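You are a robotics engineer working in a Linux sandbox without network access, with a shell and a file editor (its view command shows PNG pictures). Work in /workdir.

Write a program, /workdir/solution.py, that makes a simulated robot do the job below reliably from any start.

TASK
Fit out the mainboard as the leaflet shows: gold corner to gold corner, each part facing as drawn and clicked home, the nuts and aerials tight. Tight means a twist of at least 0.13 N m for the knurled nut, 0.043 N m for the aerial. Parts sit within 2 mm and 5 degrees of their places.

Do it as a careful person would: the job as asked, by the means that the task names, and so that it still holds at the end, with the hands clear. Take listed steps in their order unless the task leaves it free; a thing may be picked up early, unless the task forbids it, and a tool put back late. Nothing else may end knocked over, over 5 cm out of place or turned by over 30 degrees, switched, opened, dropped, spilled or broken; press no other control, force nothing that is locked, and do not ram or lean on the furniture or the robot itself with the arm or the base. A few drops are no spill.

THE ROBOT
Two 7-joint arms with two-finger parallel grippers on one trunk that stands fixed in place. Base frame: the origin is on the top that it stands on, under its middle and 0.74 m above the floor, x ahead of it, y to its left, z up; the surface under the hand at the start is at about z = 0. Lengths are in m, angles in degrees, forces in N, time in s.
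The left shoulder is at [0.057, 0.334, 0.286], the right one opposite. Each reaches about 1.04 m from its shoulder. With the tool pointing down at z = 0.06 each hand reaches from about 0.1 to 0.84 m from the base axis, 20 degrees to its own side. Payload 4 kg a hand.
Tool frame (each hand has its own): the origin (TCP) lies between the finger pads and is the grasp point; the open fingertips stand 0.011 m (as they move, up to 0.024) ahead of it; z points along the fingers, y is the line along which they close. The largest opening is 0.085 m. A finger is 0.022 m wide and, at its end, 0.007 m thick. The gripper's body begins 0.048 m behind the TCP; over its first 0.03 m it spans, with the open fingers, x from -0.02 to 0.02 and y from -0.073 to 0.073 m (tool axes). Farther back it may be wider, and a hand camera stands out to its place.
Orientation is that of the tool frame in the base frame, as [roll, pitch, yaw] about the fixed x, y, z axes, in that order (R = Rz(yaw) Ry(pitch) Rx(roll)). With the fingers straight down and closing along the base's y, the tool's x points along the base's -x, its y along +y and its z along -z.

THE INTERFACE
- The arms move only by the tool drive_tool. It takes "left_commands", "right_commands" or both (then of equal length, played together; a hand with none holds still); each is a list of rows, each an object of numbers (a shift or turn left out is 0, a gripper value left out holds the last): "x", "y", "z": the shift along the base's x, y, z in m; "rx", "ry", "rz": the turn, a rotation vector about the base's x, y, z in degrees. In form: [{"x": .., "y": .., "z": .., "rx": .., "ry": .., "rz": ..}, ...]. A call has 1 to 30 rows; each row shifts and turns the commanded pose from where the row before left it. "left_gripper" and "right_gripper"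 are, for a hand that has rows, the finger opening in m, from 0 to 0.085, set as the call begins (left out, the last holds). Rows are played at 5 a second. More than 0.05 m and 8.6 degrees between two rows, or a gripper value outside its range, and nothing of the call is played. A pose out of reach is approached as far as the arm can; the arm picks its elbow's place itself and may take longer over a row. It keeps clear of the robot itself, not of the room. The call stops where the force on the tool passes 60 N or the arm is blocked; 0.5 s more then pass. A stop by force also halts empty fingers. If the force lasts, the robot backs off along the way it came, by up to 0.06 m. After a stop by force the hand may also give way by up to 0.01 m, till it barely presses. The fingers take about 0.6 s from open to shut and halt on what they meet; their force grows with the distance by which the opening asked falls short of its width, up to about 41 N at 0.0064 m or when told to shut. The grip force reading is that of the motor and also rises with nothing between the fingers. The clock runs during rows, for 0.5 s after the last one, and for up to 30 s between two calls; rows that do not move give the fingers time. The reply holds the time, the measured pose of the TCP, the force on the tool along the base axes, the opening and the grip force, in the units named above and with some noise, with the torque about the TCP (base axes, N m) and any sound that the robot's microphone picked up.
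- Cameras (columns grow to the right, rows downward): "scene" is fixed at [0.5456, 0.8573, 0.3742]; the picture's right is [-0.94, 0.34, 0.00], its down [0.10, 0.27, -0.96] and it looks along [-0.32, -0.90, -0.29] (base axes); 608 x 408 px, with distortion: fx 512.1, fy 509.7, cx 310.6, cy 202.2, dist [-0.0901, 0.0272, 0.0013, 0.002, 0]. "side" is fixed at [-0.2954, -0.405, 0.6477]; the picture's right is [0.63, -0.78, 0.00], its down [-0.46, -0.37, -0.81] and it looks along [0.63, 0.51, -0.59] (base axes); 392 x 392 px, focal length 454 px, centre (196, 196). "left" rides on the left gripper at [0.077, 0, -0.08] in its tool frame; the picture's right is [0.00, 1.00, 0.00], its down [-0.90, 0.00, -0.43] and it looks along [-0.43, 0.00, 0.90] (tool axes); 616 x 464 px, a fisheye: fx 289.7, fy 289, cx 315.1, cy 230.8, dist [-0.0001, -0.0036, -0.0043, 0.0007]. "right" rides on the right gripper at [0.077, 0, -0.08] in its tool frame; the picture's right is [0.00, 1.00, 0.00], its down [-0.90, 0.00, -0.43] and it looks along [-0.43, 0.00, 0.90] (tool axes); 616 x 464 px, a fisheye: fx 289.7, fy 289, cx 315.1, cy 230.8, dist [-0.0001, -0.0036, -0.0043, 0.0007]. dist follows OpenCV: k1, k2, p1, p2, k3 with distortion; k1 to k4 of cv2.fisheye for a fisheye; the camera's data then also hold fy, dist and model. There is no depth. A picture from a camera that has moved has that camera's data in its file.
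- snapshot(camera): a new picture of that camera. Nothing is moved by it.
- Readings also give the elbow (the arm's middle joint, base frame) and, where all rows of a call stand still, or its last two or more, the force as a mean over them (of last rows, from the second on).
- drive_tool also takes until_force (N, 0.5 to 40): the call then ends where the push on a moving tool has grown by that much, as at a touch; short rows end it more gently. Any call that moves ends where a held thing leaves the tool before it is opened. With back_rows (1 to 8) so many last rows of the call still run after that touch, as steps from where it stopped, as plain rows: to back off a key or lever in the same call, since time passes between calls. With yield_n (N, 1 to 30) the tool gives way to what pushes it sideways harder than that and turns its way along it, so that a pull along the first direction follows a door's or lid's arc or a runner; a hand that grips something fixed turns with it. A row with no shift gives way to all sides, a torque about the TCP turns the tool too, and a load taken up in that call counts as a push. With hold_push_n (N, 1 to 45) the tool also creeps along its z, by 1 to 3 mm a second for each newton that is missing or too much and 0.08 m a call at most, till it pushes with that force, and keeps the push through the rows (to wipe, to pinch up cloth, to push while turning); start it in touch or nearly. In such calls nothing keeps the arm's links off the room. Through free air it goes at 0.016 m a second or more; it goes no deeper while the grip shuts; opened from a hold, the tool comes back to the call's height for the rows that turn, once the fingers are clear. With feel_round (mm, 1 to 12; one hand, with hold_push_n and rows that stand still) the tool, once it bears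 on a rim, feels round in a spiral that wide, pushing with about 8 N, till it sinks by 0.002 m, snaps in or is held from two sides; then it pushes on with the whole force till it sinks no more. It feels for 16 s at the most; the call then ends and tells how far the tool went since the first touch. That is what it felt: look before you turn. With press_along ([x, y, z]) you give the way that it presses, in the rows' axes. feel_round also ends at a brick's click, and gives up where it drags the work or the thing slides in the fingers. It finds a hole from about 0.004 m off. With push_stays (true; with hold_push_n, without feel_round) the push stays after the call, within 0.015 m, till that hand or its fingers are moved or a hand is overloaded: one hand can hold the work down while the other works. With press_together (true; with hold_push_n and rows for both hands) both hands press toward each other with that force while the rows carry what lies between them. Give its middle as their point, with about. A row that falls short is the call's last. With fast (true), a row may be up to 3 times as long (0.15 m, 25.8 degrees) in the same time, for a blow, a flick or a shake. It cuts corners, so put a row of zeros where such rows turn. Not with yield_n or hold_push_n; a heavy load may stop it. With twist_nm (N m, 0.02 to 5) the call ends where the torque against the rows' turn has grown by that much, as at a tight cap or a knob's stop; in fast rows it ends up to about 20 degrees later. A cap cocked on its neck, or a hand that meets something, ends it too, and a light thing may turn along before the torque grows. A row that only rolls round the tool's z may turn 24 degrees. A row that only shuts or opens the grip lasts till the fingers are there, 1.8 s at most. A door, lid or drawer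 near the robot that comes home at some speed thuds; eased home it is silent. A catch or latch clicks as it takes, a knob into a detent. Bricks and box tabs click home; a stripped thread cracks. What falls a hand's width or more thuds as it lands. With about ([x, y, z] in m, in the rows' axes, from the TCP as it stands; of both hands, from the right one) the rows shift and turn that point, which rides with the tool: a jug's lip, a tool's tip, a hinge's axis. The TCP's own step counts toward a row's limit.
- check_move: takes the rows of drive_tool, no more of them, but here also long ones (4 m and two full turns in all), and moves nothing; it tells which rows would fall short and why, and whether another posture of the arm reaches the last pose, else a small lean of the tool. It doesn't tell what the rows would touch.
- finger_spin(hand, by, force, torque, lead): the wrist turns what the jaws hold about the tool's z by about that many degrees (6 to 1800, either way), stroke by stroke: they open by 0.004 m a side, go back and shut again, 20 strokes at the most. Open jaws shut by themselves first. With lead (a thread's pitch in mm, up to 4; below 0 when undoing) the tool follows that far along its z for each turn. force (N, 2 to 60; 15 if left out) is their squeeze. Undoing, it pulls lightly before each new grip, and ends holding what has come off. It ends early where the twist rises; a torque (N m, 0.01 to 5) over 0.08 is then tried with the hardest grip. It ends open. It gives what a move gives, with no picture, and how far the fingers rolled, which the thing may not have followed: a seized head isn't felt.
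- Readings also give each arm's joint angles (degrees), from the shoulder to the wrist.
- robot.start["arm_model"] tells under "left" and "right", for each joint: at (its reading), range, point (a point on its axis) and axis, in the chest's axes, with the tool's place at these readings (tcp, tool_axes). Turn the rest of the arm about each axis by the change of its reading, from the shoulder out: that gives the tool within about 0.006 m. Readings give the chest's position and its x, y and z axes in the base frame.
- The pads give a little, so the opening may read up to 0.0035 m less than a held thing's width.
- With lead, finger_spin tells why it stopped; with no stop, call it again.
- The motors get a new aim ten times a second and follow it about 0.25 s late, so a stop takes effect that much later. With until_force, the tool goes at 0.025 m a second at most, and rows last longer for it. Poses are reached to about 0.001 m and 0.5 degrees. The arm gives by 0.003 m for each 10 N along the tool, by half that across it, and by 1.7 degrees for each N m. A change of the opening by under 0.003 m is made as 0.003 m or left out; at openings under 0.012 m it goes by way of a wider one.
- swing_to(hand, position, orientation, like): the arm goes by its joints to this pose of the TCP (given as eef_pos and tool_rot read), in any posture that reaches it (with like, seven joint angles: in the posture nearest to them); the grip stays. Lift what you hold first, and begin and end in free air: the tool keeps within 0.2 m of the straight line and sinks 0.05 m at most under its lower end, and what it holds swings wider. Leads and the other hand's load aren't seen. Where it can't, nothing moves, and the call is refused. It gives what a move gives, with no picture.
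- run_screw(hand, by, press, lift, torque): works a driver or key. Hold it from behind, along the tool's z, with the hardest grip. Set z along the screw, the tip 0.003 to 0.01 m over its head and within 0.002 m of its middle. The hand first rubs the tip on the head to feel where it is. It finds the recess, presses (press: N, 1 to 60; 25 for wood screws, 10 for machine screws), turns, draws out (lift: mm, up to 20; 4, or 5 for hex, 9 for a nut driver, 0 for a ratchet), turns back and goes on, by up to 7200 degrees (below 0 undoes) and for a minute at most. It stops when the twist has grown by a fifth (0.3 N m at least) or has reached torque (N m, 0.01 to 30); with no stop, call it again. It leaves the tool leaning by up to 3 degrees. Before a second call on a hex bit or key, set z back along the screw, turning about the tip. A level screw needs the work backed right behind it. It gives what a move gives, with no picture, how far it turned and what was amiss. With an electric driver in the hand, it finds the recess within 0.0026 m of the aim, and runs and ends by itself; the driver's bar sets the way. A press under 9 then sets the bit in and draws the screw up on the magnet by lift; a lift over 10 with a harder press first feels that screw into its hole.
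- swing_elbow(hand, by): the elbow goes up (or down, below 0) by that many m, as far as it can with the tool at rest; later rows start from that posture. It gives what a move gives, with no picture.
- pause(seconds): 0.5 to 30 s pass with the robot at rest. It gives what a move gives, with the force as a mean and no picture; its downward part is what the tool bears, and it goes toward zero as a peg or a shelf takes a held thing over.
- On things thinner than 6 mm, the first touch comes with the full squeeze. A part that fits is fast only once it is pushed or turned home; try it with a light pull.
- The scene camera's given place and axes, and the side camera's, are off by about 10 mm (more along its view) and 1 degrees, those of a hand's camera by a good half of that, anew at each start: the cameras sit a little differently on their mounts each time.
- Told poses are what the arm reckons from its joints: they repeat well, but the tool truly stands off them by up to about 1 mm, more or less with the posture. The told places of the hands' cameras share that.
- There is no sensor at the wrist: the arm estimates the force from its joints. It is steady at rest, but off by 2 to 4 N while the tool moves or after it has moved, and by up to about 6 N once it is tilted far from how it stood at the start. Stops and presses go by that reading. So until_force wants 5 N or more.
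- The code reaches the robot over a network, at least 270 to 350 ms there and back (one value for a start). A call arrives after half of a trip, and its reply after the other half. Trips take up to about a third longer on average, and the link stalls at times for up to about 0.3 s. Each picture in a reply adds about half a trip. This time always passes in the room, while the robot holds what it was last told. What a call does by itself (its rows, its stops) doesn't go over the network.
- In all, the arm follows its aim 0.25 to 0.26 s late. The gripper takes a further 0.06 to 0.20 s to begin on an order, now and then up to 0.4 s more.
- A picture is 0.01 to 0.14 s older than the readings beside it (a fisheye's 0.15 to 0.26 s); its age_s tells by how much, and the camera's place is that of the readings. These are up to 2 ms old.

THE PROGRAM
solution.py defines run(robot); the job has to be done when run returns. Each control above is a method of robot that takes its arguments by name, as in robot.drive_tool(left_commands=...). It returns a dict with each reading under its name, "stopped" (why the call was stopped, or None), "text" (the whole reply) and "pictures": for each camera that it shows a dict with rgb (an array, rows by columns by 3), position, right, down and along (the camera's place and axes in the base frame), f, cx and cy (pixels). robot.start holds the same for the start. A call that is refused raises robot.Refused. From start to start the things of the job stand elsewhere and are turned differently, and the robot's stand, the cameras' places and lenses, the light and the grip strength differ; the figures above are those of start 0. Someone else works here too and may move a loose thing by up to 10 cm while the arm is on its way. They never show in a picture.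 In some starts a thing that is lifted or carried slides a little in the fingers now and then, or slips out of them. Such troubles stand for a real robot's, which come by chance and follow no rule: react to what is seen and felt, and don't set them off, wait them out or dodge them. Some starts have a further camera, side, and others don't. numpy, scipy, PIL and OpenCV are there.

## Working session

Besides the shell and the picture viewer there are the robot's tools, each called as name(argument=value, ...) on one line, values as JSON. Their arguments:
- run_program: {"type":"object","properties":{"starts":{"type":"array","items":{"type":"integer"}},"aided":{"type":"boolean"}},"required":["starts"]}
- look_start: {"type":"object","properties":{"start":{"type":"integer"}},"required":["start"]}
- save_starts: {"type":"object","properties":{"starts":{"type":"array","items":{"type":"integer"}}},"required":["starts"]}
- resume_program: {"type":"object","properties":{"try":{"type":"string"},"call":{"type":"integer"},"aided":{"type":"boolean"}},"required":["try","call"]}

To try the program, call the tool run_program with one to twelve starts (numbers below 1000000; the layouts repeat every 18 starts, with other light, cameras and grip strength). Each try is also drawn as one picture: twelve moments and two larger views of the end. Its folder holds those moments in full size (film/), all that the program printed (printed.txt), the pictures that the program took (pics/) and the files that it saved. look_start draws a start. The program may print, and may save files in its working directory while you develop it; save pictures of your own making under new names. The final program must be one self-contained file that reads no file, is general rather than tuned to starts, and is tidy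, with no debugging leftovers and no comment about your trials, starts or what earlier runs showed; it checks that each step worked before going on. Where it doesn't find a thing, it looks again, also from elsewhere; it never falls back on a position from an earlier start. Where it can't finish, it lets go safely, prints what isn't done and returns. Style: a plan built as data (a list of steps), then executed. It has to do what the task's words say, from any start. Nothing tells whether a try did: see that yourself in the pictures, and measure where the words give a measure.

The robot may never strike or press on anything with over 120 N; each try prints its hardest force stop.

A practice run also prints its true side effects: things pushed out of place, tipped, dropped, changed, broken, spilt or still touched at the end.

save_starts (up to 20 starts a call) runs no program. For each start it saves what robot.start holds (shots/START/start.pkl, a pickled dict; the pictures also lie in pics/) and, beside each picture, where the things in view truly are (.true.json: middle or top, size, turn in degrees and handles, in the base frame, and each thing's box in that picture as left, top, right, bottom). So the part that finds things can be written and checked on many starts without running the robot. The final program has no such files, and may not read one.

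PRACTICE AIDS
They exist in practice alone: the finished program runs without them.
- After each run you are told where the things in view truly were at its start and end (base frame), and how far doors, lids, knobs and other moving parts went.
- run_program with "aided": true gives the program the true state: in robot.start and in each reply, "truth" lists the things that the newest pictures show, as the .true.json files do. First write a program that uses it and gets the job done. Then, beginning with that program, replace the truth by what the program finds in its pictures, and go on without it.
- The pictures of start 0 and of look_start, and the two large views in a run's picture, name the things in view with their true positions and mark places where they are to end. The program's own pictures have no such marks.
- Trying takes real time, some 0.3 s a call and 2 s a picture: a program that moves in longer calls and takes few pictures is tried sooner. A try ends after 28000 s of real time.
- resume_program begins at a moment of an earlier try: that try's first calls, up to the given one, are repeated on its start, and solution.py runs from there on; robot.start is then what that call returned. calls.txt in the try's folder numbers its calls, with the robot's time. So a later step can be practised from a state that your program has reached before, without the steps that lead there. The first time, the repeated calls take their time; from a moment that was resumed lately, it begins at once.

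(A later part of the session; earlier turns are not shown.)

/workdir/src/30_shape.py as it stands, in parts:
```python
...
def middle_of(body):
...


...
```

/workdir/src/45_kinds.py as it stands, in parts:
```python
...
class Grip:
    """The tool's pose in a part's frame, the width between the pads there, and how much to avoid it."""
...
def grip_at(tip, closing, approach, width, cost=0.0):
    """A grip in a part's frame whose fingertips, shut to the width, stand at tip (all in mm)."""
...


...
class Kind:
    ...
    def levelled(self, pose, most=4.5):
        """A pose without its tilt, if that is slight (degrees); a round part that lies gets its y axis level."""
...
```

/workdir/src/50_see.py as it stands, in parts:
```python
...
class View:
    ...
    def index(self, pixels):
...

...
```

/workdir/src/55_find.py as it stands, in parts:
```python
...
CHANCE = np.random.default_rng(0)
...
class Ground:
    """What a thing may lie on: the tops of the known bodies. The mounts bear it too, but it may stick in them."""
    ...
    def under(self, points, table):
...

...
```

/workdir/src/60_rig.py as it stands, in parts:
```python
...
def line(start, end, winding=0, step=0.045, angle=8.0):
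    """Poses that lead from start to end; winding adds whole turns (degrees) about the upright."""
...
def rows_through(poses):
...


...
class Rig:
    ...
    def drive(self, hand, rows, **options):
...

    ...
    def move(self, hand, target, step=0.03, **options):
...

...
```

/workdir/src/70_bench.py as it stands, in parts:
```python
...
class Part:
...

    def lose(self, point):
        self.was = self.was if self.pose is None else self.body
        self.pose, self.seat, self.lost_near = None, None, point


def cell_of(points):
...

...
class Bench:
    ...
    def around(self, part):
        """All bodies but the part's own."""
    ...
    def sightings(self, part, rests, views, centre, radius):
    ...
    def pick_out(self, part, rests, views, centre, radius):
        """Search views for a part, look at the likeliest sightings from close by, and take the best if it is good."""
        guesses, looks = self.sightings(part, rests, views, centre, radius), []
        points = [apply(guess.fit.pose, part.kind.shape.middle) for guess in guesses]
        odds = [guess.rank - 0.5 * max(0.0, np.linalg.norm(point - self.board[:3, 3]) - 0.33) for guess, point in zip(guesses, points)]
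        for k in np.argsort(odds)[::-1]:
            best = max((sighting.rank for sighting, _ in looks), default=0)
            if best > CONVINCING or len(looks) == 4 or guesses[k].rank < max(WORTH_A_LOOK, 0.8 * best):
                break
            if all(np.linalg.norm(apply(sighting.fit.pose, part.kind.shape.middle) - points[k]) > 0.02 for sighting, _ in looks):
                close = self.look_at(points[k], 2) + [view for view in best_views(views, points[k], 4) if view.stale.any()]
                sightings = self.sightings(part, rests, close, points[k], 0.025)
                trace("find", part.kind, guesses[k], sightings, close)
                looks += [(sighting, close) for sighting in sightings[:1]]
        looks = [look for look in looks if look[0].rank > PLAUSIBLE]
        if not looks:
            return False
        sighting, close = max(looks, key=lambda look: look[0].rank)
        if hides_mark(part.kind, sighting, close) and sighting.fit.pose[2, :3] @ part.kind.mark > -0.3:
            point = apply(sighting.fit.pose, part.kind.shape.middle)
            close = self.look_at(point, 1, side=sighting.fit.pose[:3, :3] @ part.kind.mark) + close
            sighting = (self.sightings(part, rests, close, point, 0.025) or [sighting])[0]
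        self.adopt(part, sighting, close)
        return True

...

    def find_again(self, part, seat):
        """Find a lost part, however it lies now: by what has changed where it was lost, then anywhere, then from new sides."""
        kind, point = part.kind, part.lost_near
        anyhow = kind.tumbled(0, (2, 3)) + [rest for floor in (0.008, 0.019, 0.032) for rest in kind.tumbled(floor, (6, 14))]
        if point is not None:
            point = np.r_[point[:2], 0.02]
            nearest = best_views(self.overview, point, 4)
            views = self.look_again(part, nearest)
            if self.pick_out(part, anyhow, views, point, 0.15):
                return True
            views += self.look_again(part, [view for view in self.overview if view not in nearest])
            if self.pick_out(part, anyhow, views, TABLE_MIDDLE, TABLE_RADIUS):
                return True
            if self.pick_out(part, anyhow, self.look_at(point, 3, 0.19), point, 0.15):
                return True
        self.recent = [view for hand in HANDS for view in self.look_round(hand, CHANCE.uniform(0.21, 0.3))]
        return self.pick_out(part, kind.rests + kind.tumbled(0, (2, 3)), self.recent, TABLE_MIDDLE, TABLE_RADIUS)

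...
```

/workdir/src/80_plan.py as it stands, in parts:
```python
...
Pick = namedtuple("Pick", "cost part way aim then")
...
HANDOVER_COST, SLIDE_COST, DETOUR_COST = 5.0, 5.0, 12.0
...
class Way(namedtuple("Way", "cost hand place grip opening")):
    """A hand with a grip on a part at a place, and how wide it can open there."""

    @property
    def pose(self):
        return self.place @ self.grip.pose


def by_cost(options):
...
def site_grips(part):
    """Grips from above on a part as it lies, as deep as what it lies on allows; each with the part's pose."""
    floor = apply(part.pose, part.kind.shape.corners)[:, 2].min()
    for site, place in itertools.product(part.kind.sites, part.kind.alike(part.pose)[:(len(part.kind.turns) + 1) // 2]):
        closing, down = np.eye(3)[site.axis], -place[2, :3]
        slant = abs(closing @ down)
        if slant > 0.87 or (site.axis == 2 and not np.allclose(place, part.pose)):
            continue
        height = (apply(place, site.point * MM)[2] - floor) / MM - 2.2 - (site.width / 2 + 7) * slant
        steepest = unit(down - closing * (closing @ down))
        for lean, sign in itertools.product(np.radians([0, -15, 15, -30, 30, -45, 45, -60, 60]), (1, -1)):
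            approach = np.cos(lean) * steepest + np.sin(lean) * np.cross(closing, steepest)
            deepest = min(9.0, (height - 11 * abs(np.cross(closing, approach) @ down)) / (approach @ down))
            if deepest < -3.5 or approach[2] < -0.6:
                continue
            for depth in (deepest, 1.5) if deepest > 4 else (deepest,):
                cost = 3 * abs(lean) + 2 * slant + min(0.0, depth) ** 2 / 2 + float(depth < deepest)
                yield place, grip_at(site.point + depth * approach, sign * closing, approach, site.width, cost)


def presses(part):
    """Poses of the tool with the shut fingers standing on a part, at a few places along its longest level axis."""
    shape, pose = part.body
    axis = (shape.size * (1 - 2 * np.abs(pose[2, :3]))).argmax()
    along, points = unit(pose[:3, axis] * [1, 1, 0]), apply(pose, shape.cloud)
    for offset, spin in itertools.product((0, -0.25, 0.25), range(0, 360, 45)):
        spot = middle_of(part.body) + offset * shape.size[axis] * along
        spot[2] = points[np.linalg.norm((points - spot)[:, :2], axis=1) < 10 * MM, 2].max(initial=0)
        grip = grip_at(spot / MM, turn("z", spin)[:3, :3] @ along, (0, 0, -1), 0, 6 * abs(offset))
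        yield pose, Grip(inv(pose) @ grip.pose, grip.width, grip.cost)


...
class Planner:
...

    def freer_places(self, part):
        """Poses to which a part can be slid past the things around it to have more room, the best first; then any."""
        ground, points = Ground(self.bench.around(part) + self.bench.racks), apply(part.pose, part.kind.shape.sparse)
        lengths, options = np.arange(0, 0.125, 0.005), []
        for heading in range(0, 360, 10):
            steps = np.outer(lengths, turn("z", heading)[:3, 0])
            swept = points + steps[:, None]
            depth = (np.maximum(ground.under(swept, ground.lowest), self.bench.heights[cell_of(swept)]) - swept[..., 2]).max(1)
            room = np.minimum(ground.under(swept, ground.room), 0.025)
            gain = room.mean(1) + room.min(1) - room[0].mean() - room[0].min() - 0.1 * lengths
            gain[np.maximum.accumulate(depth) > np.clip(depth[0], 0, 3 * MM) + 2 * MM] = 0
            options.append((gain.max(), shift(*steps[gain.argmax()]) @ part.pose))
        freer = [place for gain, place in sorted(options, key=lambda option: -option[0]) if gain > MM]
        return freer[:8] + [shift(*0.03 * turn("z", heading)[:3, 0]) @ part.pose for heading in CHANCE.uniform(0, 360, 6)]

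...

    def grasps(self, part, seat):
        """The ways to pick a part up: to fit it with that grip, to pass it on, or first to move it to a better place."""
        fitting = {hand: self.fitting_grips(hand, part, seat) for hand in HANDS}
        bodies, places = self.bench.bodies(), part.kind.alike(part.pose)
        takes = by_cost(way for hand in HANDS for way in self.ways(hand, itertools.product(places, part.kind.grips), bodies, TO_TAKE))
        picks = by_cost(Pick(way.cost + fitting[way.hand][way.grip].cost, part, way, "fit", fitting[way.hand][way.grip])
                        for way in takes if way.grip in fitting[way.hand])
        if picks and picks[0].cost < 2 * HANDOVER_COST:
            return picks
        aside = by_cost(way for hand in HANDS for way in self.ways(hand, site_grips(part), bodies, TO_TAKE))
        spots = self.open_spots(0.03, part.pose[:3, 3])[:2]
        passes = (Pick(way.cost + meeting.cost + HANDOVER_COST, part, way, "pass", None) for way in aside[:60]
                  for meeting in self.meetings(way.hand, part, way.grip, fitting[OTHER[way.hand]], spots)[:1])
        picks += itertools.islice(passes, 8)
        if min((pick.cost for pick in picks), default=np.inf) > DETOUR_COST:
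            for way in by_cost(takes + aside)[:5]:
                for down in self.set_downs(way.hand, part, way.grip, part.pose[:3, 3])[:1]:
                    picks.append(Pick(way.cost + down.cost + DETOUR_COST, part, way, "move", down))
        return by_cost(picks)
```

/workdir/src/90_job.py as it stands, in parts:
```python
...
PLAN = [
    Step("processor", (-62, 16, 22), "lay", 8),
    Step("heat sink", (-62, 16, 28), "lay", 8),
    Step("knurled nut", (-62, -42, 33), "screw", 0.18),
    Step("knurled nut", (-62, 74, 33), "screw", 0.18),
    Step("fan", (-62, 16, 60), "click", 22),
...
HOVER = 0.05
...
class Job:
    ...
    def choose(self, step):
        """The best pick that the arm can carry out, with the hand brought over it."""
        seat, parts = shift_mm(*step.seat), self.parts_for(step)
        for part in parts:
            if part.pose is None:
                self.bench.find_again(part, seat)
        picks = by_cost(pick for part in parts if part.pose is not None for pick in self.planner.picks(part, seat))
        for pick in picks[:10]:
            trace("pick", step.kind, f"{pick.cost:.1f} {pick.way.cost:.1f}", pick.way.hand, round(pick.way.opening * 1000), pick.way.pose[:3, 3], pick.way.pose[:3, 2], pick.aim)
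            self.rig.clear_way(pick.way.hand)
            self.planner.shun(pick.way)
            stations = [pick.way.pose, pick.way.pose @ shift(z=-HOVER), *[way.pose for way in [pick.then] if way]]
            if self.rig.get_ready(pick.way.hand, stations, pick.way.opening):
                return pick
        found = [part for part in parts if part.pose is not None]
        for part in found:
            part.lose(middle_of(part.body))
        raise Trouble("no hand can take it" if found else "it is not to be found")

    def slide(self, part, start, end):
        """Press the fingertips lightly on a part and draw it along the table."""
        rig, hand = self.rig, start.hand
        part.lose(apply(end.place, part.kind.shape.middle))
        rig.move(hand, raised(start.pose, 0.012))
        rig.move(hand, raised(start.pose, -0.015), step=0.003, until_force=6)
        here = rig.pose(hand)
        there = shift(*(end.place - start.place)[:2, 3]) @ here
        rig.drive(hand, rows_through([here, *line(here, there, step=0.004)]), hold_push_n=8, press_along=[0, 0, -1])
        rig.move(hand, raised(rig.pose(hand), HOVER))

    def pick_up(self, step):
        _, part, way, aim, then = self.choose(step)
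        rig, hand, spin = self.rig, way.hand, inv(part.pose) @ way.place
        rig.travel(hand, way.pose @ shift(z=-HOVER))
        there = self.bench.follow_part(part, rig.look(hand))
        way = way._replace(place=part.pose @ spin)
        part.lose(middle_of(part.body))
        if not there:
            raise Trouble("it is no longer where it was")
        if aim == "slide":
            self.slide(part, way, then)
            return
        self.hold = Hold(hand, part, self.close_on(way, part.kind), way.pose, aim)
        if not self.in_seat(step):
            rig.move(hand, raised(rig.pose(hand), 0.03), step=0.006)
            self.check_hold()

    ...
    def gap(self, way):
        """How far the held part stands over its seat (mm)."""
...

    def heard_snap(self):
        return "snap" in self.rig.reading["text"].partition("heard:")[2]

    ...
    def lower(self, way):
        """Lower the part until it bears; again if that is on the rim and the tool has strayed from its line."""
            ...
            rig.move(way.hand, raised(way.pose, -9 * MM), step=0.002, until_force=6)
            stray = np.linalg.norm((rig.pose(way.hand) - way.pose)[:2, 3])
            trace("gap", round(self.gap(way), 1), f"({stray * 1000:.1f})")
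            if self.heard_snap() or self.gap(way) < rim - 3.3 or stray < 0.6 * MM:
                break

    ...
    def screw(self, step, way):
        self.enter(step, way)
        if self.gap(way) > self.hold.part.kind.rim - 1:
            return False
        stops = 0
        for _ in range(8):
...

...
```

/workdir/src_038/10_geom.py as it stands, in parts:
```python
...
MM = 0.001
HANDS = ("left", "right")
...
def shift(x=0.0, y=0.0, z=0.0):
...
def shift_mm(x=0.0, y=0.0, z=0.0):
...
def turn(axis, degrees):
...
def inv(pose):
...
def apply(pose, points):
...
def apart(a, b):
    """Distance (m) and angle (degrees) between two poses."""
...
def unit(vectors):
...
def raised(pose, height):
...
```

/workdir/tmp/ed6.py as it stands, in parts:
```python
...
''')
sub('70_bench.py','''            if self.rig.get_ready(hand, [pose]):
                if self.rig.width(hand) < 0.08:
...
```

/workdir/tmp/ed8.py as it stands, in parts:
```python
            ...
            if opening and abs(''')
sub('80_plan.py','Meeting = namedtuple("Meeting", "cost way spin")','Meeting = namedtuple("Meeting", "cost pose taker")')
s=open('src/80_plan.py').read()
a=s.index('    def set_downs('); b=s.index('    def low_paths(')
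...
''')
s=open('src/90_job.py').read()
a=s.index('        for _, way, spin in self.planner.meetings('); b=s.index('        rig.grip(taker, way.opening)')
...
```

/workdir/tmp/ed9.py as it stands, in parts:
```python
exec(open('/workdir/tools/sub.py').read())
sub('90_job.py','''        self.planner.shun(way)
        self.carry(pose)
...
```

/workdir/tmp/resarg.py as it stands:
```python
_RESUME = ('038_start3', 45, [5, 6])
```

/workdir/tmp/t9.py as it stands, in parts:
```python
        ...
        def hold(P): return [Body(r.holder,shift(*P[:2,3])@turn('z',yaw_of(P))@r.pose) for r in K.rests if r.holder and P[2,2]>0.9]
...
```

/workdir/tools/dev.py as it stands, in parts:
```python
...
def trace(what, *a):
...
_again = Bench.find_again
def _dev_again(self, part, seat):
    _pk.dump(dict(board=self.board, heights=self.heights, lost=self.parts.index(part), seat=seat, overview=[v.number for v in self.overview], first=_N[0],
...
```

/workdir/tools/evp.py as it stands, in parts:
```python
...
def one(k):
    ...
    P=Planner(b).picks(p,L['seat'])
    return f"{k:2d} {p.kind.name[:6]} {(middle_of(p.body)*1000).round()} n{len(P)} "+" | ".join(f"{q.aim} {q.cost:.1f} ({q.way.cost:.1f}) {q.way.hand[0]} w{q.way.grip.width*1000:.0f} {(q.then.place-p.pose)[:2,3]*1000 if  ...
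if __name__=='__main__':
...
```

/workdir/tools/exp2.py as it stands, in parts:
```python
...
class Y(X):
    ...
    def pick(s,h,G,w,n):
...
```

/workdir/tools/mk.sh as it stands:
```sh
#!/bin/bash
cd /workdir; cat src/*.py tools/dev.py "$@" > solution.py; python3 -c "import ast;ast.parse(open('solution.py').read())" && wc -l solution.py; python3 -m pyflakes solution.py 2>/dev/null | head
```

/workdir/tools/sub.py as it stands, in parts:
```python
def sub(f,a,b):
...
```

```bash
cd /workdir; cp -r src src_043; python3 - <<'E'
exec(open('/workdir/tools/sub.py').read())
sub('80_plan.py','''    """Grips from above on a part as it lies, as deep as what it lies on allows; each with the part's pose."""''',
'''    """Grips from above on a part as it lies, as deep as what it lies on may allow; each with the part's pose."""''')
sub('80_plan.py','''            if deepest < -3.5 or approach[2] < -0.6:
                continue
            for depth in (deepest, 1.5) if deepest > 4 else (deepest,):
                cost = 3 * abs(lean) + 2 * slant + min(0.0, depth) ** 2 / 2 + float(depth < deepest)
                yield place, grip_at(site.point + depth * approach, sign * closing, approach, site.width, cost)
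''','''            depths = [deepest] * bool(deepest > -3.5) + [1.5] * bool(deepest > 4) + [3.0] * bool(deepest < 1 and floor > 0.012)
            for depth in depths if approach[2] >= -0.6 else ():
                cost = 3 * abs(lean) + 2 * slant + min(0.0, depth) ** 2 / 2 + float(depth != deepest)
                yield place, grip_at(site.point + depth * approach, sign * closing, approach, site.width, cost)
''')
sub('80_plan.py','''def presses(part):
    """Poses of the tool with the shut fingers standing on a part, at a few places along its longest level axis."""
    shape, pose = part.body
    axis = (shape.size * (1 - 2 * np.abs(pose[2, :3]))).argmax()
    along, points = unit(pose[:3, axis] * [1, 1, 0]), apply(pose, shape.cloud)
    for offset, spin in itertools.product((0, -0.25, 0.25), range(0, 360, 45)):
        spot = middle_of(part.body) + offset * shape.size[axis] * along
        spot[2] = points[np.linalg.norm((points - spot)[:, :2], axis=1) < 10 * MM, 2].max(initial=0)
        grip = grip_at(spot / MM, turn("z", spin)[:3, :3] @ along, (0, 0, -1), 0, 6 * abs(offset))
        yield pose, Grip(inv(pose) @ grip.pose, grip.width, grip.cost)
''','''def lengthwise(part):
    """The longest of a part's axes that lie about level, with its length."""
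    shape, pose = part.body
    axis = (shape.size * (1 - 2 * np.abs(pose[2, :3]))).argmax()
    return shape.size[axis] * unit(pose[:3, axis] * [1, 1, 0])


def pokes(part, spot, spins, cost):
    """The part's pose with grips that stand the shut fingers on a spot, turned from its length by each of the spins."""
    for spin in spins:
        grip = grip_at(spot / MM, turn("z", spin)[:3, :3] @ unit(lengthwise(part)), (0, 0, -1), 0)
        yield part.pose, Grip(inv(part.pose) @ grip.pose, 0.0, cost)


def presses(part):
    """Shut fingers on top of a part, at a few places along it."""
    points = apply(part.pose, part.kind.shape.cloud)
    for offset in (0, -0.25, 0.25):
        spot = middle_of(part.body) + offset * lengthwise(part)
        spot[2] = points[np.linalg.norm((points - spot)[:, :2], axis=1) < 10 * MM, 2].max(initial=0)
        yield from pokes(part, spot, range(0, 360, 45), 6 * abs(offset))


def shoves(part, heading):
    """Shut fingers just behind a part that is to go along a heading."""
    points = apply(part.pose, part.kind.shape.cloud)
    rear = points[points @ heading < (points @ heading).min() + 6 * MM]
    middle, across = rear.mean(0), np.cross(heading, [0, 0, 1])
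    for aside, rise in itertools.product((0, -6, 6), (-2, 1)):
        spot = middle + (aside * across - 18 * heading + [0, 0, rise]) * MM
        yield from pokes(part, np.maximum(spot, [-1, -1, 2.5 * MM]), range(0, 360, 90), abs(aside) / 10 + (rise > 0))
''')
old=open('src/80_plan.py').read(); a=old.index('    def freer_places'); b=old.index('    def grasps')
sub('80_plan.py',old[a:b],'''    def sweep(self, part, ground, heading):
        """The steps by which a part can be slid along a heading past the things around it, and the room it gains by each."""
        steps = np.outer(np.arange(0, 0.125, 0.005), heading)
        swept = apply(part.pose, part.kind.shape.sparse) + steps[:, None]
        depth = (np.maximum(ground.under(swept, ground.lowest), self.bench.heights[cell_of(swept)]) - swept[..., 2]).max(1)
        room = np.minimum(ground.under(swept, ground.room), 0.025)
        gains = room.mean(1) + room.min(1) - room[0].mean() - room[0].min() - 0.1 * np.linalg.norm(steps, axis=1)
        free = np.maximum.accumulate(depth) <= np.clip(depth[0], 0, 3 * MM) + 3 * MM
        return steps[free], gains[free]

    def cost_at(self, part, place, seat):
        """What taking a part will cost once it lies at another place."""
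        pose, part.pose = part.pose, place
        try:
            return min((pick.cost for pick in self.grasps(part, seat)), default=2 * DETOUR_COST)
        finally:
            part.pose = pose

    def stroke(self, part, starts, place):
        """The first of the ways to start whose hand can go along with the part to a place, and where it ends."""
        between, bodies = line(part.pose, place, step=0.02), self.bench.around(part)
        for start in starts[:6]:
            ways = self.ways(start.hand, [(pose, start.grip) for pose in between], bodies, (0,))
            if len(ways) == len(between):
                return start._replace(cost=max(start.cost, ways[-1].cost)), start._replace(place=place)
        return None

    def starts(self, part, options):
        options, bodies = list(options), self.bench.around(part)
        return by_cost(way for hand in HANDS for way in self.ways(hand, options, bodies, (0,)))

    def drags(self, part, seat, ground):
        """A way to draw a part under the fingertips to where it has most room, or else anywhere."""
        sweeps = [self.sweep(part, ground, turn("z", heading)[:3, 0]) for heading in range(0, 360, 10)]
        freer = sorted(((gains.max(), *steps[gains.argmax()]) for steps, gains in sweeps if gains.max(initial=0) > MM), reverse=True)
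        steps = [option[1:] for option in freer[:8]] + [0.03 * turn("z", heading)[:3, 0] for heading in CHANCE.uniform(0, 360, 6)]
        starts = self.starts(part, presses(part))
        for start, end in filter(None, (self.stroke(part, starts, shift(*step) @ part.pose) for step in steps)):
            flat = part.kind.levelled(end.place, 60)
            later = self.cost_at(part, raised(flat, -apply(flat, part.kind.shape.corners)[:, 2].min()), seat)
            return [Pick(start.cost + SLIDE_COST + later, part, start, "drag", end)]
        return []

    def pushes(self, part, seat, ground):
        """The ways to push a part along its length, out of a channel that it lies in."""
        for heading in np.outer((1, -1), unit(lengthwise(part))):
            steps, _ = self.sweep(part, ground, heading)
            starts = self.starts(part, shoves(part, heading))
            for step in steps[::-1][:-4][::7]:
                for start, end in filter(None, [self.stroke(part, starts, shift(*step) @ part.pose)]):
                    yield Pick(start.cost + SLIDE_COST + self.cost_at(part, end.place, seat), part, start, "push", end)

    def picks(self, part, seat):
        """The ways to go about taking a part, best first; one that is hard to get at may be slid clear first."""
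        picks = self.grasps(part, seat)
        if part.racked or (picks and picks[0].way.cost < SLIDE_COST):
            return picks
        ground = Ground(self.bench.around(part) + self.bench.racks)
        return by_cost([*picks, *self.drags(part, seat, ground), *self.pushes(part, seat, ground)])

''')
sub('70_bench.py','''    def lose(self, point):''','''    @property
    def racked(self):
        return bool(self.holder) and self.pose[2, 2] > 0.9 and apart(self.pose, self.holder.pose)[0] < 0.012

    def lose(self, point):''')
sub('70_bench.py','''for floor in (0.008, 0.019, 0.032) for''','''for floor in (0.008, 0.019, 0.032, 0.06) for''')
E
sed -i 's/(0.008, 0.019, 0.032)/(0.008, 0.019, 0.032, 0.06)/' tools/ev.py
sed -i 's/if q.aim==chr(115)+chr(108)+chr(105)+chr(100)+chr(101) else/if q.aim in MOVES else/; s/^def one/MOVES=("drag","push")\ndef one/; s/P\[:2\]/P[:3]/' tools/evp.py
bash tools/mk.sh; export OMP_NUM_THREADS=1 OPENBLAS_NUM_THREADS=1; python3 tools/ev.py '043_*' 55; python3 tools/evp.py '043_*' 6 7 22 38 51 52 55
```

```text
2224 solution.py
55 043_118/204 drive  z 69 t  87 | #14 r0.27 e33.1    5 other 0.39 | close r0.61 e 0.8   -1 yaw   -3 (true r0.61) 11s
 6 memory [328.  61.  31.] n6 push 18.8 (4.4) l w0 [59.94  2.59] | push 22.2 (7.0) l w0 [-119.89   -5.18] | push 22.5 (7.5) l w0 [-84.92  -3.67] 37s
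 7 memory [314. 139.  34.] n2 push 31.2 (2.2) r w0 [34.84  3.35] | drag 36.0 (7.0) l w0 [-19.56 -22.75] 6s
22 memory [310. 133.  44.] n24 fit 14.2 (12.3) l w7  | pass 14.2 (7.1) r w7  | pass 14.4 (7.3) r w7  13s
38 memory [327.  68.  30.] n3 push 19.9 (3.9) l w0 [34.84 -3.39] | push 29.5 (0.5) l w0 [-19.91   1.94] | drag 30.8 (1.8) l w0 [ 18.74 -23.42] 12s
51 memory [171. 109.  12.] n5 drag 15.3 (1.7) r w0 [-75.18  27.36] | push 30.7 (1.7) r w0 [ 79.03 -12.44] | push 30.7 (1.7) r w0 [44.45 -7.  ] 11s
52 memory [280.  89.  14.] n8 pass 9.8 (3.7) l w34  | pass 10.2 (3.7) l w34  | pass 10.5 (4.0) r w34  7s
55 drive [218.  24.  68.] n7 push 14.3 (0.2) r w0 [17.83 46.71] | push 14.4 (0.4) r w0 [30.32 79.41] | push 14.8 (0.7) r w0 [ 42.8  112.11] 39s
```

```bash
cd /workdir; python3 - <<'E'
exec(open('/workdir/tools/sub.py').read())
old=open('src/90_job.py').read(); a=old.index('    def slide(self'); b=old.index('    def pick_up')
sub('90_job.py',old[a:b],'''    def slide(self, pick):
        """Slide a part clear with the shut fingertips: pressed lightly on its top, or set behind it."""
        rig, start, dragging = self.rig, pick.way, pick.aim == "drag"
        pick.part.lose(apply(pick.then.place, pick.part.kind.shape.middle))
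        rig.move(start.hand, raised(start.pose, 0.012))
        rig.move(start.hand, raised(start.pose, -0.015 * dragging), step=0.003, until_force=6)
        here = rig.pose(start.hand)
        rows = rows_through([here, *line(here, shift(*(pick.then.place - start.place)[:2, 3]) @ here, step=0.004)])
        rig.drive(start.hand, rows, **{"hold_push_n": 8, "press_along": [0, 0, -1]} if dragging else {"until_force": 7})
        rig.move(start.hand, raised(rig.pose(start.hand), HOVER))

''')
sub('90_job.py','''        _, part, way, aim, then = self.choose(step)
''','''        _, part, way, aim, _ = pick = self.choose(step)
''')
sub('90_job.py','''        if aim == "slide":
            self.slide(part, way, then)
''','''        if aim in ("drag", "push"):
            self.slide(pick._replace(way=way))
''')
sub('90_job.py','''        """The best pick that the arm can carry out, with the hand brought over it."""''','''        """The best pick that the arm can carry out, of a part gone astray if there is one, with the hand brought over it."""''')
sub('90_job.py','''        picks = by_cost(pick for part in parts if part.pose is not None for pick in self.planner.picks(part, seat))
        for pick in picks[:10]:
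''','''        found = [part for part in parts if part.pose is not None]
        astray = [part for part in found if part.was and not part.racked]
        for pick in by_cost(pick for part in astray or found for pick in self.planner.picks(part, seat))[:10]:
''')
sub('90_job.py','''        found = [part for part in parts if part.pose is not None]
        for part in found:
            part.lose(middle_of(part.body))
''','''        for part in astray or found:
            part.lose(middle_of(part.body))
''')
sub('90_job.py','''        if self.gap(way) > self.hold.part.kind.rim - 1:
            return False
''','''        if self.gap(way) > self.hold.part.kind.rim - 1 or self.stray(way) > 5:
            return False
''')
sub('90_job.py','''    def heard_snap(self):''','''    def stray(self, way):
        """How far the held part stands beside its seat (mm)."""
        return np.linalg.norm((self.rig.pose(way.hand) - way.pose)[:2, 3]) / MM

    def heard_snap(self):''')
sub('90_job.py','''            stray = np.linalg.norm((rig.pose(way.hand) - way.pose)[:2, 3])
            trace("gap", round(self.gap(way), 1), f"({stray * 1000:.1f})")
            if self.heard_snap() or self.gap(way) < rim - 3.3 or stray < 0.6 * MM:
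''','''            trace("gap", round(self.gap(way), 1), f"({self.stray(way):.1f})")
            if self.heard_snap() or self.gap(way) < rim - 3.3 or self.stray(way) < 0.6:
''')
sub('70_bench.py','''        guesses, looks = self.sightings(part, rests, views, centre, radius), []
''','''        guesses, looks = self.sightings(part, rests, views, centre, radius), []
        doubt = 0.025 if part.lost_near is None else max(0.025, 0.7 * part.kind.shape.radius)
''')
sub('70_bench.py','''sightings = self.sightings(part, rests, close, points[k], 0.025)
                trace''','''sightings = self.sightings(part, rests, close, points[k], doubt)
                trace''')
sub('70_bench.py','def find_again(self, part, seat):','def find_again(self, part):')
sub('90_job.py','self.bench.find_again(part, seat)','self.bench.find_again(part)')
E
python3 - <<'E'
s=open('/workdir/tools/dev.py').read()
s=s.replace("def _dev_again(self, part, seat):","def _dev_again(self, part):\n    seat = shift_mm(*[st for st in PLAN if st.kind == part.kind.name][0].seat)").replace("_again(self, part, seat)","_again(self, part)")
open('/workdir/tools/dev.py','w').write(s)
E
bash tools/mk.sh; grep -h "feel_round" runs/04[23]_*/log.txt runs/03[5-9]_*/log.txt | grep "'hold_push_n': 10" | grep -o "touch: \[[^]]*\]" | tr -d ' ' | tr '\n' ' '; python3 tools/mkres.py 043_start103 183 5
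```

```text
2229 solution.py
touch:[-0.0024,0.0015,-0.005] touch:[-0.0095,0.0,-0.0085] touch:[-0.0096,0.0017,-0.0086] touch:[-0.0104,0.0012,-0.01] touch:[-0.007,0.0071,-0.0111] touch:[-0.004,0.0107,-0.012] touch:[-0.0027,-0.0005,-0.0233] touch:[0.0013,0.0049,-0.0164] touch:[-0.0003,-0.0003,-0.0001] touch:[0.0008,-0.0056,-0.0075] touch:[0.0001,-0.0006,-0.005] touch:[-0.0018,-0.0007,-0.0059] 2259 solution.py
['1385', '3202.2', 's', 'snapshot']
```

```bash
cd /workdir; sed -i 's/self.stray(way) > 5:/self.stray(way) > 7.5:/' src/90_job.py; python3 tools/mkres.py 043_start103 183 5
```

```text
2259 solution.py
['1385', '3202.2', 's', 'snapshot']
```

resume_program(try="043_start103", call=1385, aided=true)

```text
start 103: the program ran to its end; ended at 4194 s after 407 calls; force stops 0; side effects: none; picture: runs/044_start103/film.png
truly, at the start (base frame, m): mainboard test stand middle [0.324, 0.04, 0.021], turned -87.0 degrees; processor middle [0.469, -0.034, 0.021], turned -91.0 degrees; heat sink middle [0.134, -0.133, 0.019], turned -12.0 degrees; memory module middle [0.293, 0.224, 0.023], turned -90.0 degrees; memory module middle [0.293, 0.266, 0.023], turned -90.0 degrees; graphics card middle [0.462, 0.073, 0.04], turned -90.0 degrees; power module middle [0.152, 0.147, 0.005], turned -130.0 degrees; solid-state drive middle [0.273, 0.31, 0.056], turned -90.0 degrees; boot stick middle [0.359, 0.308, 0.027], turned -90.0 degrees; small fan middle [0.133, 0.033, 0.008], turned -121.0 degrees; knurled nut middle [0.293, -0.254, 0.01], turned -8.0 degrees; aerial middle [0.443, 0.27, 0.041], turned -90.0 degrees; knurled nut middle [0.488, -0.221, 0.01], turned -81.0 degrees; aerial middle [0.418, 0.314, 0.041], turned -90.0 degrees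; mainboard leaflet middle [0.621, 0.103, 0.133], turned -90.0 degrees; display module middle [0.426, 0.48, 0.007], turned -90.0 degrees
truly, at the end (base frame, m): mainboard test stand middle [0.324, 0.05, 0.021], turned -84.0 degrees; processor middle [0.333, 0.113, 0.025], turned -85.0 degrees; heat sink middle [0.334, 0.112, 0.047], turned 95.0 degrees; memory module middle [0.336, 0.051, 0.037], turned -84.0 degrees; memory module middle [0.293, 0.266, 0.023], turned -90.0 degrees; graphics card middle [0.462, 0.073, 0.04], turned -90.0 degrees; power module middle [0.152, 0.147, 0.005], turned -130.0 degrees; solid-state drive middle [0.273, 0.31, 0.056], turned -90.0 degrees; boot stick middle [0.359, 0.308, 0.027], turned -90.0 degrees; small fan middle [0.334, 0.112, 0.067], turned -84.0 degrees; knurled nut middle [0.391, 0.119, 0.047], turned 156.0 degrees; aerial middle [0.443, 0.27, 0.041], turned -90.0 degrees; knurled nut middle [0.276, 0.107, 0.047], turned 22.0 degrees; aerial middle [0.418, 0.314, 0.041], turned -90.0 degrees; transformer middle [0.363, 0.587, 0.019], turned -90.0 degrees; air filter middle [0.298, 0.54, 0.01], turned -90.0 degrees
memory module: the fingers did not get it
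memory module: the fingers did not get it
memory module: the fingers did not get it
memory module True
```

```bash
cd /workdir; tools/rep.sh runs/044_* | cut -c1-900; sed 's/ q\[[^]]*\]//' runs/044_start103/log.txt | awk '/^PICK/{print; next} /^FOUND|^TROUBLE|^FIT hover/{print; next} /until_force|hold_push|gripper.: 0.0\}/{print}' | cut -c1-200 | head -40
```

```text
== runs/044_start103

memory module: <[328 61 31] err [-0.2 0.6 0.9] tilt 124/123> push <[366 62 30] err [-0.5 0.1 0 ] tilt 124/123> pass !the fingers did not get it <[368 64 33] err [1.9 -10.2 3.2] tilt 13/123> fit !the fingers did not get it <[366 74 30] err [-0.2 -0 -0.5] tilt 122/123> pass !the fingers did not get it <[366 73 33] err [-0.3 -0.3 0.2] tilt 114/115> push <[376 75 31] err [-0.5 0.4 -0.3] tilt 122/124> pass
FOUND memory module 18s at [328.  61.  31.] err [-0.2  0.6  0.9] yaw -1 tilt 124/123
PICK memory module 19.3 4.9 left 0 [0.25 0.06 0.05] [-0.  0. -1.] push
    3330 drive l n1 {'left_gripper': 0.0} p[246.2  57.  330.4] Fz0.5 w0.0 
FIT hover memory module v189 s0.73 o0.61 c0.89 at [327.  60.  31.] err [-0.9 -0.5  0.5] yaw 0 tilt 124/123
    3338 drive l n5 {'until_force': 6} p[246.5  55.5  52.2] Fz0.3 w0.0 
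    3341 drive l n16 {'until_force': 7} p[285.7  57.3  52.9] Fz0.0 w0.0 stopped in row 12 (left hand): UF
FOUND memory module 18s at [366.  62.  30.] err [-0.5  0.1  0. ] yaw -1 tilt 124/123
PICK memory module 15.7 9.1 right 50 [0.42 0.05 0.05] [-0.03  0.55 -0.83] pass
FIT hover memory module v196 s0.63 o0.54 c0.73 at [366.  62.  31.] err [ 0.2 -0.2  0.6] yaw -1 tilt 124/123
    3462 drive r n3 {'until_force': 8} p[417.8  50.7  52.1] Fz0.7 w50.4 
    3469 drive r n1 {'right_gripper': 0.0} p[415.6  50.5  52. ] Fz2.3 w0.0 
TROUBLE the fingers did not get it
FOUND memory module 20s at [368.  64.  33.] err [  1.9 -10.2   3.2] yaw 179 tilt 13/123
PICK memory module 6.3 4.4 left 13 [0.39 0.07 0.06] [-0.22 -0.24 -0.95] fit
FIT hover memory module v205 s0.38 o0.32 c0.46 at [367.  63.  33.] err [  1.2 -10.7   3.2] yaw 180 tilt 13/123
    3621 drive l n3 {'until_force': 8} p[384.7  70.   63.5] Fz0.7 w13.3 stopped in row 3 (left hand): UF
TROUBLE the fingers did not get it
FOUND memory module 21s at [366.  74.  30.] err [-0.2 -0.  -0.5] yaw -2 tilt 122/123
PICK memory module 14.6 8.0 right 50 [0.42 0.07 0.05] [-0.05  0.53 -0.85] pass
FIT hover memory module v214 s0.59 o0.49 c0.70 at [366.  74.  30.] err [ 0.5 -0.  -0. ] yaw -2 tilt 122/123
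    3775 drive r n3 {'until_force': 8} p[418.3  66.1  51.7] Fz0.5 w50.1 
    3782 drive r n1 {'right_gripper': 0.0} p[416.7  66.9  53. ] Fz0.8 w0.0 
TROUBLE the fingers did not get it
FOUND memory module 20s at [366.  73.  33.] err [-0.3 -0.3  0.2] yaw 0 tilt 114/115
PICK memory module 15.8 1.1 left 0 [0.28 0.06 0.06] [ 0.  0. -1.] push
    3943 drive l n1 {'left_gripper': 0.0} p[285.1  60.  330.5] Fz-0.1 w0.0 
FIT hover memory module v223 s0.70 o0.59 c0.83 at [366.  73.  33.] err [-0.4 -0.3  0.2] yaw 0 tilt 114/115
    3951 drive l n5 {'until_force': 6} p[285.9  59.5  62.8] Fz-0.9 w0.0 
    3953 drive l n7 {'until_force': 7} p[310.2  64.7  62.7] Fz-0.1 w0.0 
FOUND memory module 20s at [376.  75.  31.] err [-0.5  0.4 -0.3] yaw -1 tilt 122/124
PICK memory module 10.8 4.2 right 50 [0.43 0.07 0.05] [-0.05  0.53 -0.84] pass
FIT hover memory module v230 s0.59 o0.49 c0.70 at [377.  75.  31.] err [0.  0.5 0. ] yaw -1 tilt 122/124
    4093 drive r n3 {'until_force': 8} p[429.   69.4  47. ] Fz-0.4 w50.4 
    4100 drive r n1 {'right_gripper': 0.0} p[429.5  69.9  46.4] Fz-1.7 w34.1 
    4135 drive l n3 {'until_force': 8} p[ 376.  -161.1   71.9] Fz0.3 w19.6 
    4139 drive l n1 {'left_gripper': 0.0} p[ 376.7 -162.2   71.8] Fz1.3 w7.2 
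    4177 drive l n11 {'until_force': 6} p[335.6  50.8  63.7] Fz0.5 w7.2 stopped in row 6 (left hand): UF
    4180 drive l n10 {'hold_push_n': 30, 'press_along': [0, 0, -1]} p[335.5  50.7  60.8] Fz29.0 w7.2 heard: snap
```

```bash
cd /workdir; bash tools/mk.sh
```

```text
2229 solution.py
```

run_program(starts=[200,201,202,203,204,205])

```text
start 200: the program ran to its end; ended at 2934 s after 1145 calls; force stops 0; side effects: none; picture: runs/045_start200/film.png
truly, at the start (base frame, m): mainboard test stand middle [0.307, 0.047, 0.021], turned -95.0 degrees; processor middle [0.468, -0.031, 0.021], turned -90.0 degrees; heat sink middle [0.387, -0.2, 0.019], turned 35.0 degrees; memory module middle [0.293, 0.224, 0.023], turned -90.0 degrees; memory module middle [0.293, 0.266, 0.023], turned -90.0 degrees; graphics card middle [0.462, 0.073, 0.04], turned -90.0 degrees; power module middle [0.52, 0.354, 0.005], turned -93.0 degrees; solid-state drive middle [0.273, 0.31, 0.056], turned -90.0 degrees; boot stick middle [0.359, 0.308, 0.027], turned -90.0 degrees; small fan middle [0.118, -0.189, 0.008], turned -114.0 degrees; knurled nut middle [0.189, -0.144, 0.01], turned -148.0 degrees; aerial middle [0.443, 0.27, 0.041], turned -90.0 degrees; knurled nut middle [0.145, -0.022, 0.01], turned -100.0 degrees; aerial middle [0.418, 0.314, 0.041], turned -90.0 degrees; mainboard leaflet middle [0.615, 0.034, 0.133], turned -91.0 degrees; display module middle [0.426, 0.48, 0.007], turned -90.0 degrees
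truly, at the end (base frame, m): mainboard test stand middle [0.306, 0.048, 0.021], turned -94.0 degrees; processor middle [0.327, 0.108, 0.025], turned -94.0 degrees; heat sink middle [0.326, 0.108, 0.047], turned -94.0 degrees; memory module middle [0.318, 0.047, 0.037], turned -94.0 degrees; memory module middle [0.316, 0.022, 0.037], turned -94.0 degrees; graphics card middle [0.231, 0.106, 0.054], turned -94.0 degrees; power module middle [0.336, -0.017, 0.039], turned -95.0 degrees; solid-state drive middle [0.338, -0.065, 0.06], turned -94.0 degrees; boot stick middle [0.243, -0.058, 0.043], turned -94.0 degrees; small fan middle [0.326, 0.108, 0.067], turned 176.0 degrees; knurled nut middle [0.268, 0.113, 0.047], turned -23.0 degrees; aerial middle [0.376, 0.157, 0.069], turned 62.0 degrees; knurled nut middle [0.384, 0.104, 0.047], turned 137.0 degrees; aerial middle [0.302, 0.162, 0.069], turned -129.0 degrees; transformer middle [0.363, 0.587, 0.019], turned -90.0 degrees; air filter middle [0.298, 0.54, 0.01], turned -90.0 degrees
knurled nut: it cannot be taken there with this grip
memory module: stopped in row 5 (left hand): the held thing left the tool
memory module: stopped in row 6 (right hand): the held thing left the tool
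All parts are fitted.

start 201: the program ran to its end; ended at 2317 s after 925 calls; force stops 0; side effects: none; picture: runs/045_start201/film.png
truly, at the start (base frame, m): mainboard test stand middle [0.303, -0.059, 0.021], turned -91.0 degrees; processor middle [0.47, -0.133, 0.021], turned -95.0 degrees; heat sink middle [0.087, -0.155, 0.019], turned 169.0 degrees; memory module middle [0.293, 0.124, 0.023], turned -90.0 degrees; memory module middle [0.293, 0.166, 0.023], turned -90.0 degrees; graphics card middle [0.462, -0.027, 0.04], turned -90.0 degrees; power module middle [0.344, 0.267, 0.005], turned -107.0 degrees; solid-state drive middle [0.273, 0.21, 0.056], turned -90.0 degrees; boot stick middle [0.359, 0.208, 0.027], turned -90.0 degrees; small fan middle [0.283, -0.252, 0.008], turned 71.0 degrees; knurled nut middle [0.442, -0.216, 0.01], turned 119.0 degrees; aerial middle [0.443, 0.17, 0.041], turned -90.0 degrees; knurled nut middle [0.159, -0.007, 0.01], turned -84.0 degrees; aerial middle [0.418, 0.214, 0.041], turned -90.0 degrees; mainboard leaflet middle [0.622, -0.059, 0.133], turned -89.0 degrees; timer knob middle [0.298, 0.327, 0.007], turned -90.0 degrees
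truly, at the end (base frame, m): mainboard test stand middle [0.302, -0.059, 0.021], turned -91.0 degrees; processor middle [0.32, 0.003, 0.025], turned -91.0 degrees; heat sink middle [0.32, 0.003, 0.047], turned 89.0 degrees; memory module middle [0.314, -0.059, 0.037], turned -91.0 degrees; memory module middle [0.314, -0.084, 0.037], turned -91.0 degrees; graphics card middle [0.224, -0.005, 0.054], turned -91.0 degrees; power module middle [0.337, -0.123, 0.039], turned -90.0 degrees; solid-state drive middle [0.341, -0.17, 0.06], turned -90.0 degrees; boot stick middle [0.246, -0.168, 0.043], turned -92.0 degrees; small fan middle [0.32, 0.003, 0.067], turned 0.0 degrees; knurled nut middle [0.261, 0.003, 0.047], turned 97.0 degrees; aerial middle [0.366, 0.054, 0.069], turned -156.0 degrees; knurled nut middle [0.377, 0.002, 0.047], turned -54.0 degrees; aerial middle [0.292, 0.055, 0.069], turned -112.0 degrees; transformer middle [0.363, 0.487, 0.019], turned -90.0 degrees; relay middle [0.298, 0.497, 0.01], turned -90.0 degrees
knurled nut: the left hand is 94 mm and 70 degrees from where it should be
knurled nut: it cannot be taken there with this grip
All parts are fitted.

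start 202: the program ran to its end; ended at 2687 s after 1094 calls; force stops 0; side effects: none; picture: runs/045_start202/film.png
truly, at the start (base frame, m): mainboard test stand middle [0.275, -0.004, 0.021], turned -92.0 degrees; processor middle [0.468, -0.081, 0.021], turned -90.0 degrees; heat sink middle [0.284, -0.242, 0.019], turned -93.0 degrees; memory module middle [0.293, 0.174, 0.023], turned -90.0 degrees; memory module middle [0.293, 0.216, 0.023], turned -90.0 degrees; graphics card middle [0.462, 0.023, 0.04], turned -90.0 degrees; power module middle [0.487, 0.341, 0.005], turned 119.0 degrees; solid-state drive middle [0.273, 0.26, 0.056], turned -90.0 degrees; boot stick middle [0.359, 0.258, 0.027], turned -90.0 degrees; small fan middle [0.41, -0.218, 0.008], turned 126.0 degrees; knurled nut middle [0.492, -0.282, 0.01], turned -165.0 degrees; aerial middle [0.443, 0.22, 0.041], turned -90.0 degrees; knurled nut middle [0.144, -0.201, 0.01], turned -44.0 degrees; aerial middle [0.418, 0.264, 0.041], turned -90.0 degrees; mainboard leaflet middle [0.615, -0.017, 0.133], turned -90.0 degrees; timer knob middle [0.298, 0.377, 0.007], turned -90.0 degrees
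truly, at the end (base frame, m): mainboard test stand middle [0.275, -0.004, 0.021], turned -91.0 degrees; processor middle [0.293, 0.057, 0.025], turned -91.0 degrees; heat sink middle [0.292, 0.057, 0.047], turned 89.0 degrees; memory module middle [0.287, -0.005, 0.037], turned -91.0 degrees; memory module middle [0.286, -0.03, 0.037], turned -92.0 degrees; graphics card middle [0.197, 0.051, 0.054], turned -91.0 degrees; power module middle [0.308, -0.068, 0.039], turned -92.0 degrees; solid-state drive middle [0.312, -0.115, 0.06], turned -91.0 degrees; boot stick middle [0.217, -0.113, 0.043], turned -91.0 degrees; small fan middle [0.292, 0.057, 0.067], turned 179.0 degrees; knurled nut middle [0.234, 0.059, 0.047], turned 119.0 degrees; aerial middle [0.266, 0.11, 0.069], turned 3.0 degrees; knurled nut middle [0.35, 0.056, 0.047], turned -51.0 degrees; aerial middle [0.339, 0.108, 0.069], turned 89.0 degrees; transformer middle [0.363, 0.537, 0.019], turned -90.0 degrees; relay middle [0.298, 0.547, 0.01], turned -90.0 degrees
processor: stopped in row 15 (right hand): the held thing left the tool
heat sink: stopped in row 7 (right hand): the held thing left the tool
power module: stopped in row 16 (right hand): the held thing left the tool
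power module: the hands cannot meet
All parts are fitted.

start 203: the program ran to its end; ended at 2791 s after 1134 calls; force stops 0; side effects: none; picture: runs/045_start203/film.png
truly, at the start (base frame, m): mainboard test stand middle [0.186, -0.009, 0.021], turned -102.0 degrees; processor middle [0.418, -0.081, 0.021], turned -90.0 degrees; heat sink middle [0.233, -0.217, 0.019], turned -92.0 degrees; memory module middle [0.243, 0.174, 0.023], turned -90.0 degrees; memory module middle [0.243, 0.216, 0.023], turned -90.0 degrees; graphics card middle [0.412, 0.023, 0.04], turned -90.0 degrees; power module middle [0.49, 0.305, 0.005], turned -64.0 degrees; solid-state drive middle [0.223, 0.26, 0.056], turned -90.0 degrees; boot stick middle [0.309, 0.258, 0.027], turned -90.0 degrees; small fan middle [0.427, -0.281, 0.008], turned 106.0 degrees; knurled nut middle [0.368, -0.223, 0.01], turned -92.0 degrees; aerial middle [0.393, 0.22, 0.041], turned -90.0 degrees; knurled nut middle [0.338, -0.107, 0.01], turned -126.0 degrees; aerial middle [0.368, 0.264, 0.041], turned -90.0 degrees; mainboard leaflet middle [0.562, -0.01, 0.133], turned -91.0 degrees; display module middle [0.376, 0.43, 0.007], turned -90.0 degrees
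truly, at the end (base frame, m): mainboard test stand middle [0.185, -0.008, 0.021], turned -102.0 degrees; processor middle [0.214, 0.049, 0.025], turned -102.0 degrees; heat sink middle [0.214, 0.049, 0.047], turned 78.0 degrees; memory module middle [0.197, -0.011, 0.037], turned -102.0 degrees; memory module middle [0.192, -0.035, 0.037], turned -102.0 degrees; graphics card middle [0.119, 0.06, 0.054], turned -102.0 degrees; power module middle [0.206, -0.077, 0.039], turned -102.0 degrees; solid-state drive middle [0.201, -0.124, 0.06], turned -102.0 degrees; boot stick middle [0.108, -0.104, 0.043], turned -100.0 degrees; small fan middle [0.214, 0.049, 0.067], turned 168.0 degrees; knurled nut middle [0.271, 0.037, 0.047], turned 92.0 degrees; aerial middle [0.197, 0.106, 0.069], turned -73.0 degrees; knurled nut middle [0.157, 0.061, 0.047], turned 87.0 degrees; aerial middle [0.27, 0.09, 0.069], turned 56.0 degrees; transformer middle [0.313, 0.537, 0.019], turned -90.0 degrees; relay middle [0.248, 0.547, 0.01], turned -90.0 degrees
heat sink: stopped in row 8 (left hand): the held thing left the tool
heat sink: stopped in row 9 (left hand): the held thing left the tool
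power module: stopped in row 24 (left hand): the held thing left the tool
power module: stopped in row 18 (right hand): the held thing left the tool
All parts are fitted.

start 204: the program ran to its end; ended at 2141 s after 838 calls; force stops 0; side effects: none; picture: runs/045_start204/film.png
truly, at the start (base frame, m): mainboard test stand middle [0.33, 0.125, 0.021], turned -89.0 degrees; processor middle [0.468, 0.069, 0.021], turned -90.0 degrees; heat sink middle [0.311, -0.073, 0.019], turned -94.0 degrees; memory module middle [0.293, 0.324, 0.023], turned -90.0 degrees; memory module middle [0.293, 0.366, 0.023], turned -90.0 degrees; graphics card middle [0.462, 0.173, 0.04], turned -90.0 degrees; power module middle [0.14, 0.117, 0.005], turned -180.0 degrees; solid-state drive middle [0.273, 0.41, 0.056], turned -90.0 degrees; boot stick middle [0.358, 0.408, 0.027], turned -90.0 degrees; small fan middle [0.435, -0.09, 0.008], turned 99.0 degrees; knurled nut middle [0.13, 0.178, 0.01], turned 70.0 degrees; aerial middle [0.443, 0.37, 0.041], turned -90.0 degrees; knurled nut middle [0.203, -0.031, 0.01], turned -95.0 degrees; aerial middle [0.418, 0.414, 0.041], turned -90.0 degrees; mainboard leaflet middle [0.618, 0.136, 0.133], turned -90.0 degrees; torn diaphragm middle [0.328, -0.208, 0.007], turned -90.0 degrees
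truly, at the end (base frame, m): mainboard test stand middle [0.329, 0.125, 0.021], turned -88.0 degrees; processor middle [0.344, 0.187, 0.025], turned -88.0 degrees; heat sink middle [0.344, 0.187, 0.047], turned -88.0 degrees; memory module middle [0.341, 0.125, 0.037], turned -88.0 degrees; memory module middle [0.342, 0.1, 0.037], turned -88.0 degrees; graphics card middle [0.249, 0.175, 0.054], turned -88.0 degrees; power module middle [0.366, 0.063, 0.039], turned -88.0 degrees; solid-state drive middle [0.372, 0.016, 0.06], turned -88.0 degrees; boot stick middle [0.277, 0.013, 0.043], turned -88.0 degrees; small fan middle [0.344, 0.187, 0.067], turned -88.0 degrees; knurled nut middle [0.401, 0.189, 0.047], turned 133.0 degrees; aerial middle [0.314, 0.238, 0.069], turned -27.0 degrees; knurled nut middle [0.285, 0.185, 0.047], turned 3.0 degrees; aerial middle [0.388, 0.24, 0.069], turned 100.0 degrees; air valve middle [0.298, 0.585, 0.018], turned -90.0 degrees; small pump middle [0.363, 0.585, 0.018], turned -90.0 degrees
All parts are fitted.

start 205: the program ran to its end; ended at 2111 s after 813 calls; force stops 0; side effects: none; picture: runs/045_start205/film.png
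truly, at the start (base frame, m): mainboard test stand middle [0.235, -0.003, 0.021], turned -172.0 degrees; processor middle [0.468, -0.031, 0.021], turned -90.0 degrees; heat sink middle [0.403, -0.195, 0.019], turned -66.0 degrees; memory module middle [0.293, 0.224, 0.023], turned -90.0 degrees; memory module middle [0.293, 0.266, 0.023], turned -90.0 degrees; graphics card middle [0.462, 0.073, 0.04], turned -90.0 degrees; power module middle [0.15, 0.206, 0.005], turned -106.0 degrees; solid-state drive middle [0.273, 0.31, 0.056], turned -90.0 degrees; boot stick middle [0.359, 0.308, 0.027], turned -90.0 degrees; small fan middle [0.483, -0.095, 0.008], turned -84.0 degrees; knurled nut middle [0.07, -0.191, 0.01], turned 47.0 degrees; aerial middle [0.443, 0.27, 0.041], turned -90.0 degrees; knurled nut middle [0.289, -0.162, 0.01], turned -42.0 degrees; aerial middle [0.418, 0.314, 0.041], turned -90.0 degrees; relay middle [0.298, 0.597, 0.01], turned -90.0 degrees; transformer middle [0.363, 0.587, 0.019], turned -90.0 degrees
truly, at the end (base frame, m): mainboard test stand middle [0.235, -0.003, 0.021], turned -172.0 degrees; processor middle [0.299, -0.011, 0.025], turned -172.0 degrees; heat sink middle [0.299, -0.01, 0.047], turned -172.0 degrees; memory module middle [0.237, -0.015, 0.037], turned -172.0 degrees; memory module middle [0.212, -0.019, 0.037], turned -172.0 degrees; graphics card middle [0.277, 0.082, 0.054], turned -172.0 degrees; power module middle [0.178, -0.047, 0.039], turned -172.0 degrees; solid-state drive middle [0.132, -0.058, 0.06], turned -172.0 degrees; boot stick middle [0.118, 0.036, 0.043], turned -172.0 degrees; small fan middle [0.299, -0.01, 0.067], turned -82.0 degrees; knurled nut middle [0.307, -0.068, 0.047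], turned 132.0 degrees; aerial middle [0.346, 0.025, 0.069], turned 66.0 degrees; knurled nut middle [0.291, 0.047, 0.047], turned 131.0 degrees; aerial middle [0.357, -0.048, 0.069], turned -25.0 degrees; transformer middle [0.363, 0.587, 0.019], turned -90.0 degrees; air filter middle [0.298, 0.54, 0.01], turned -90.0 degrees
All parts are fitted.
```

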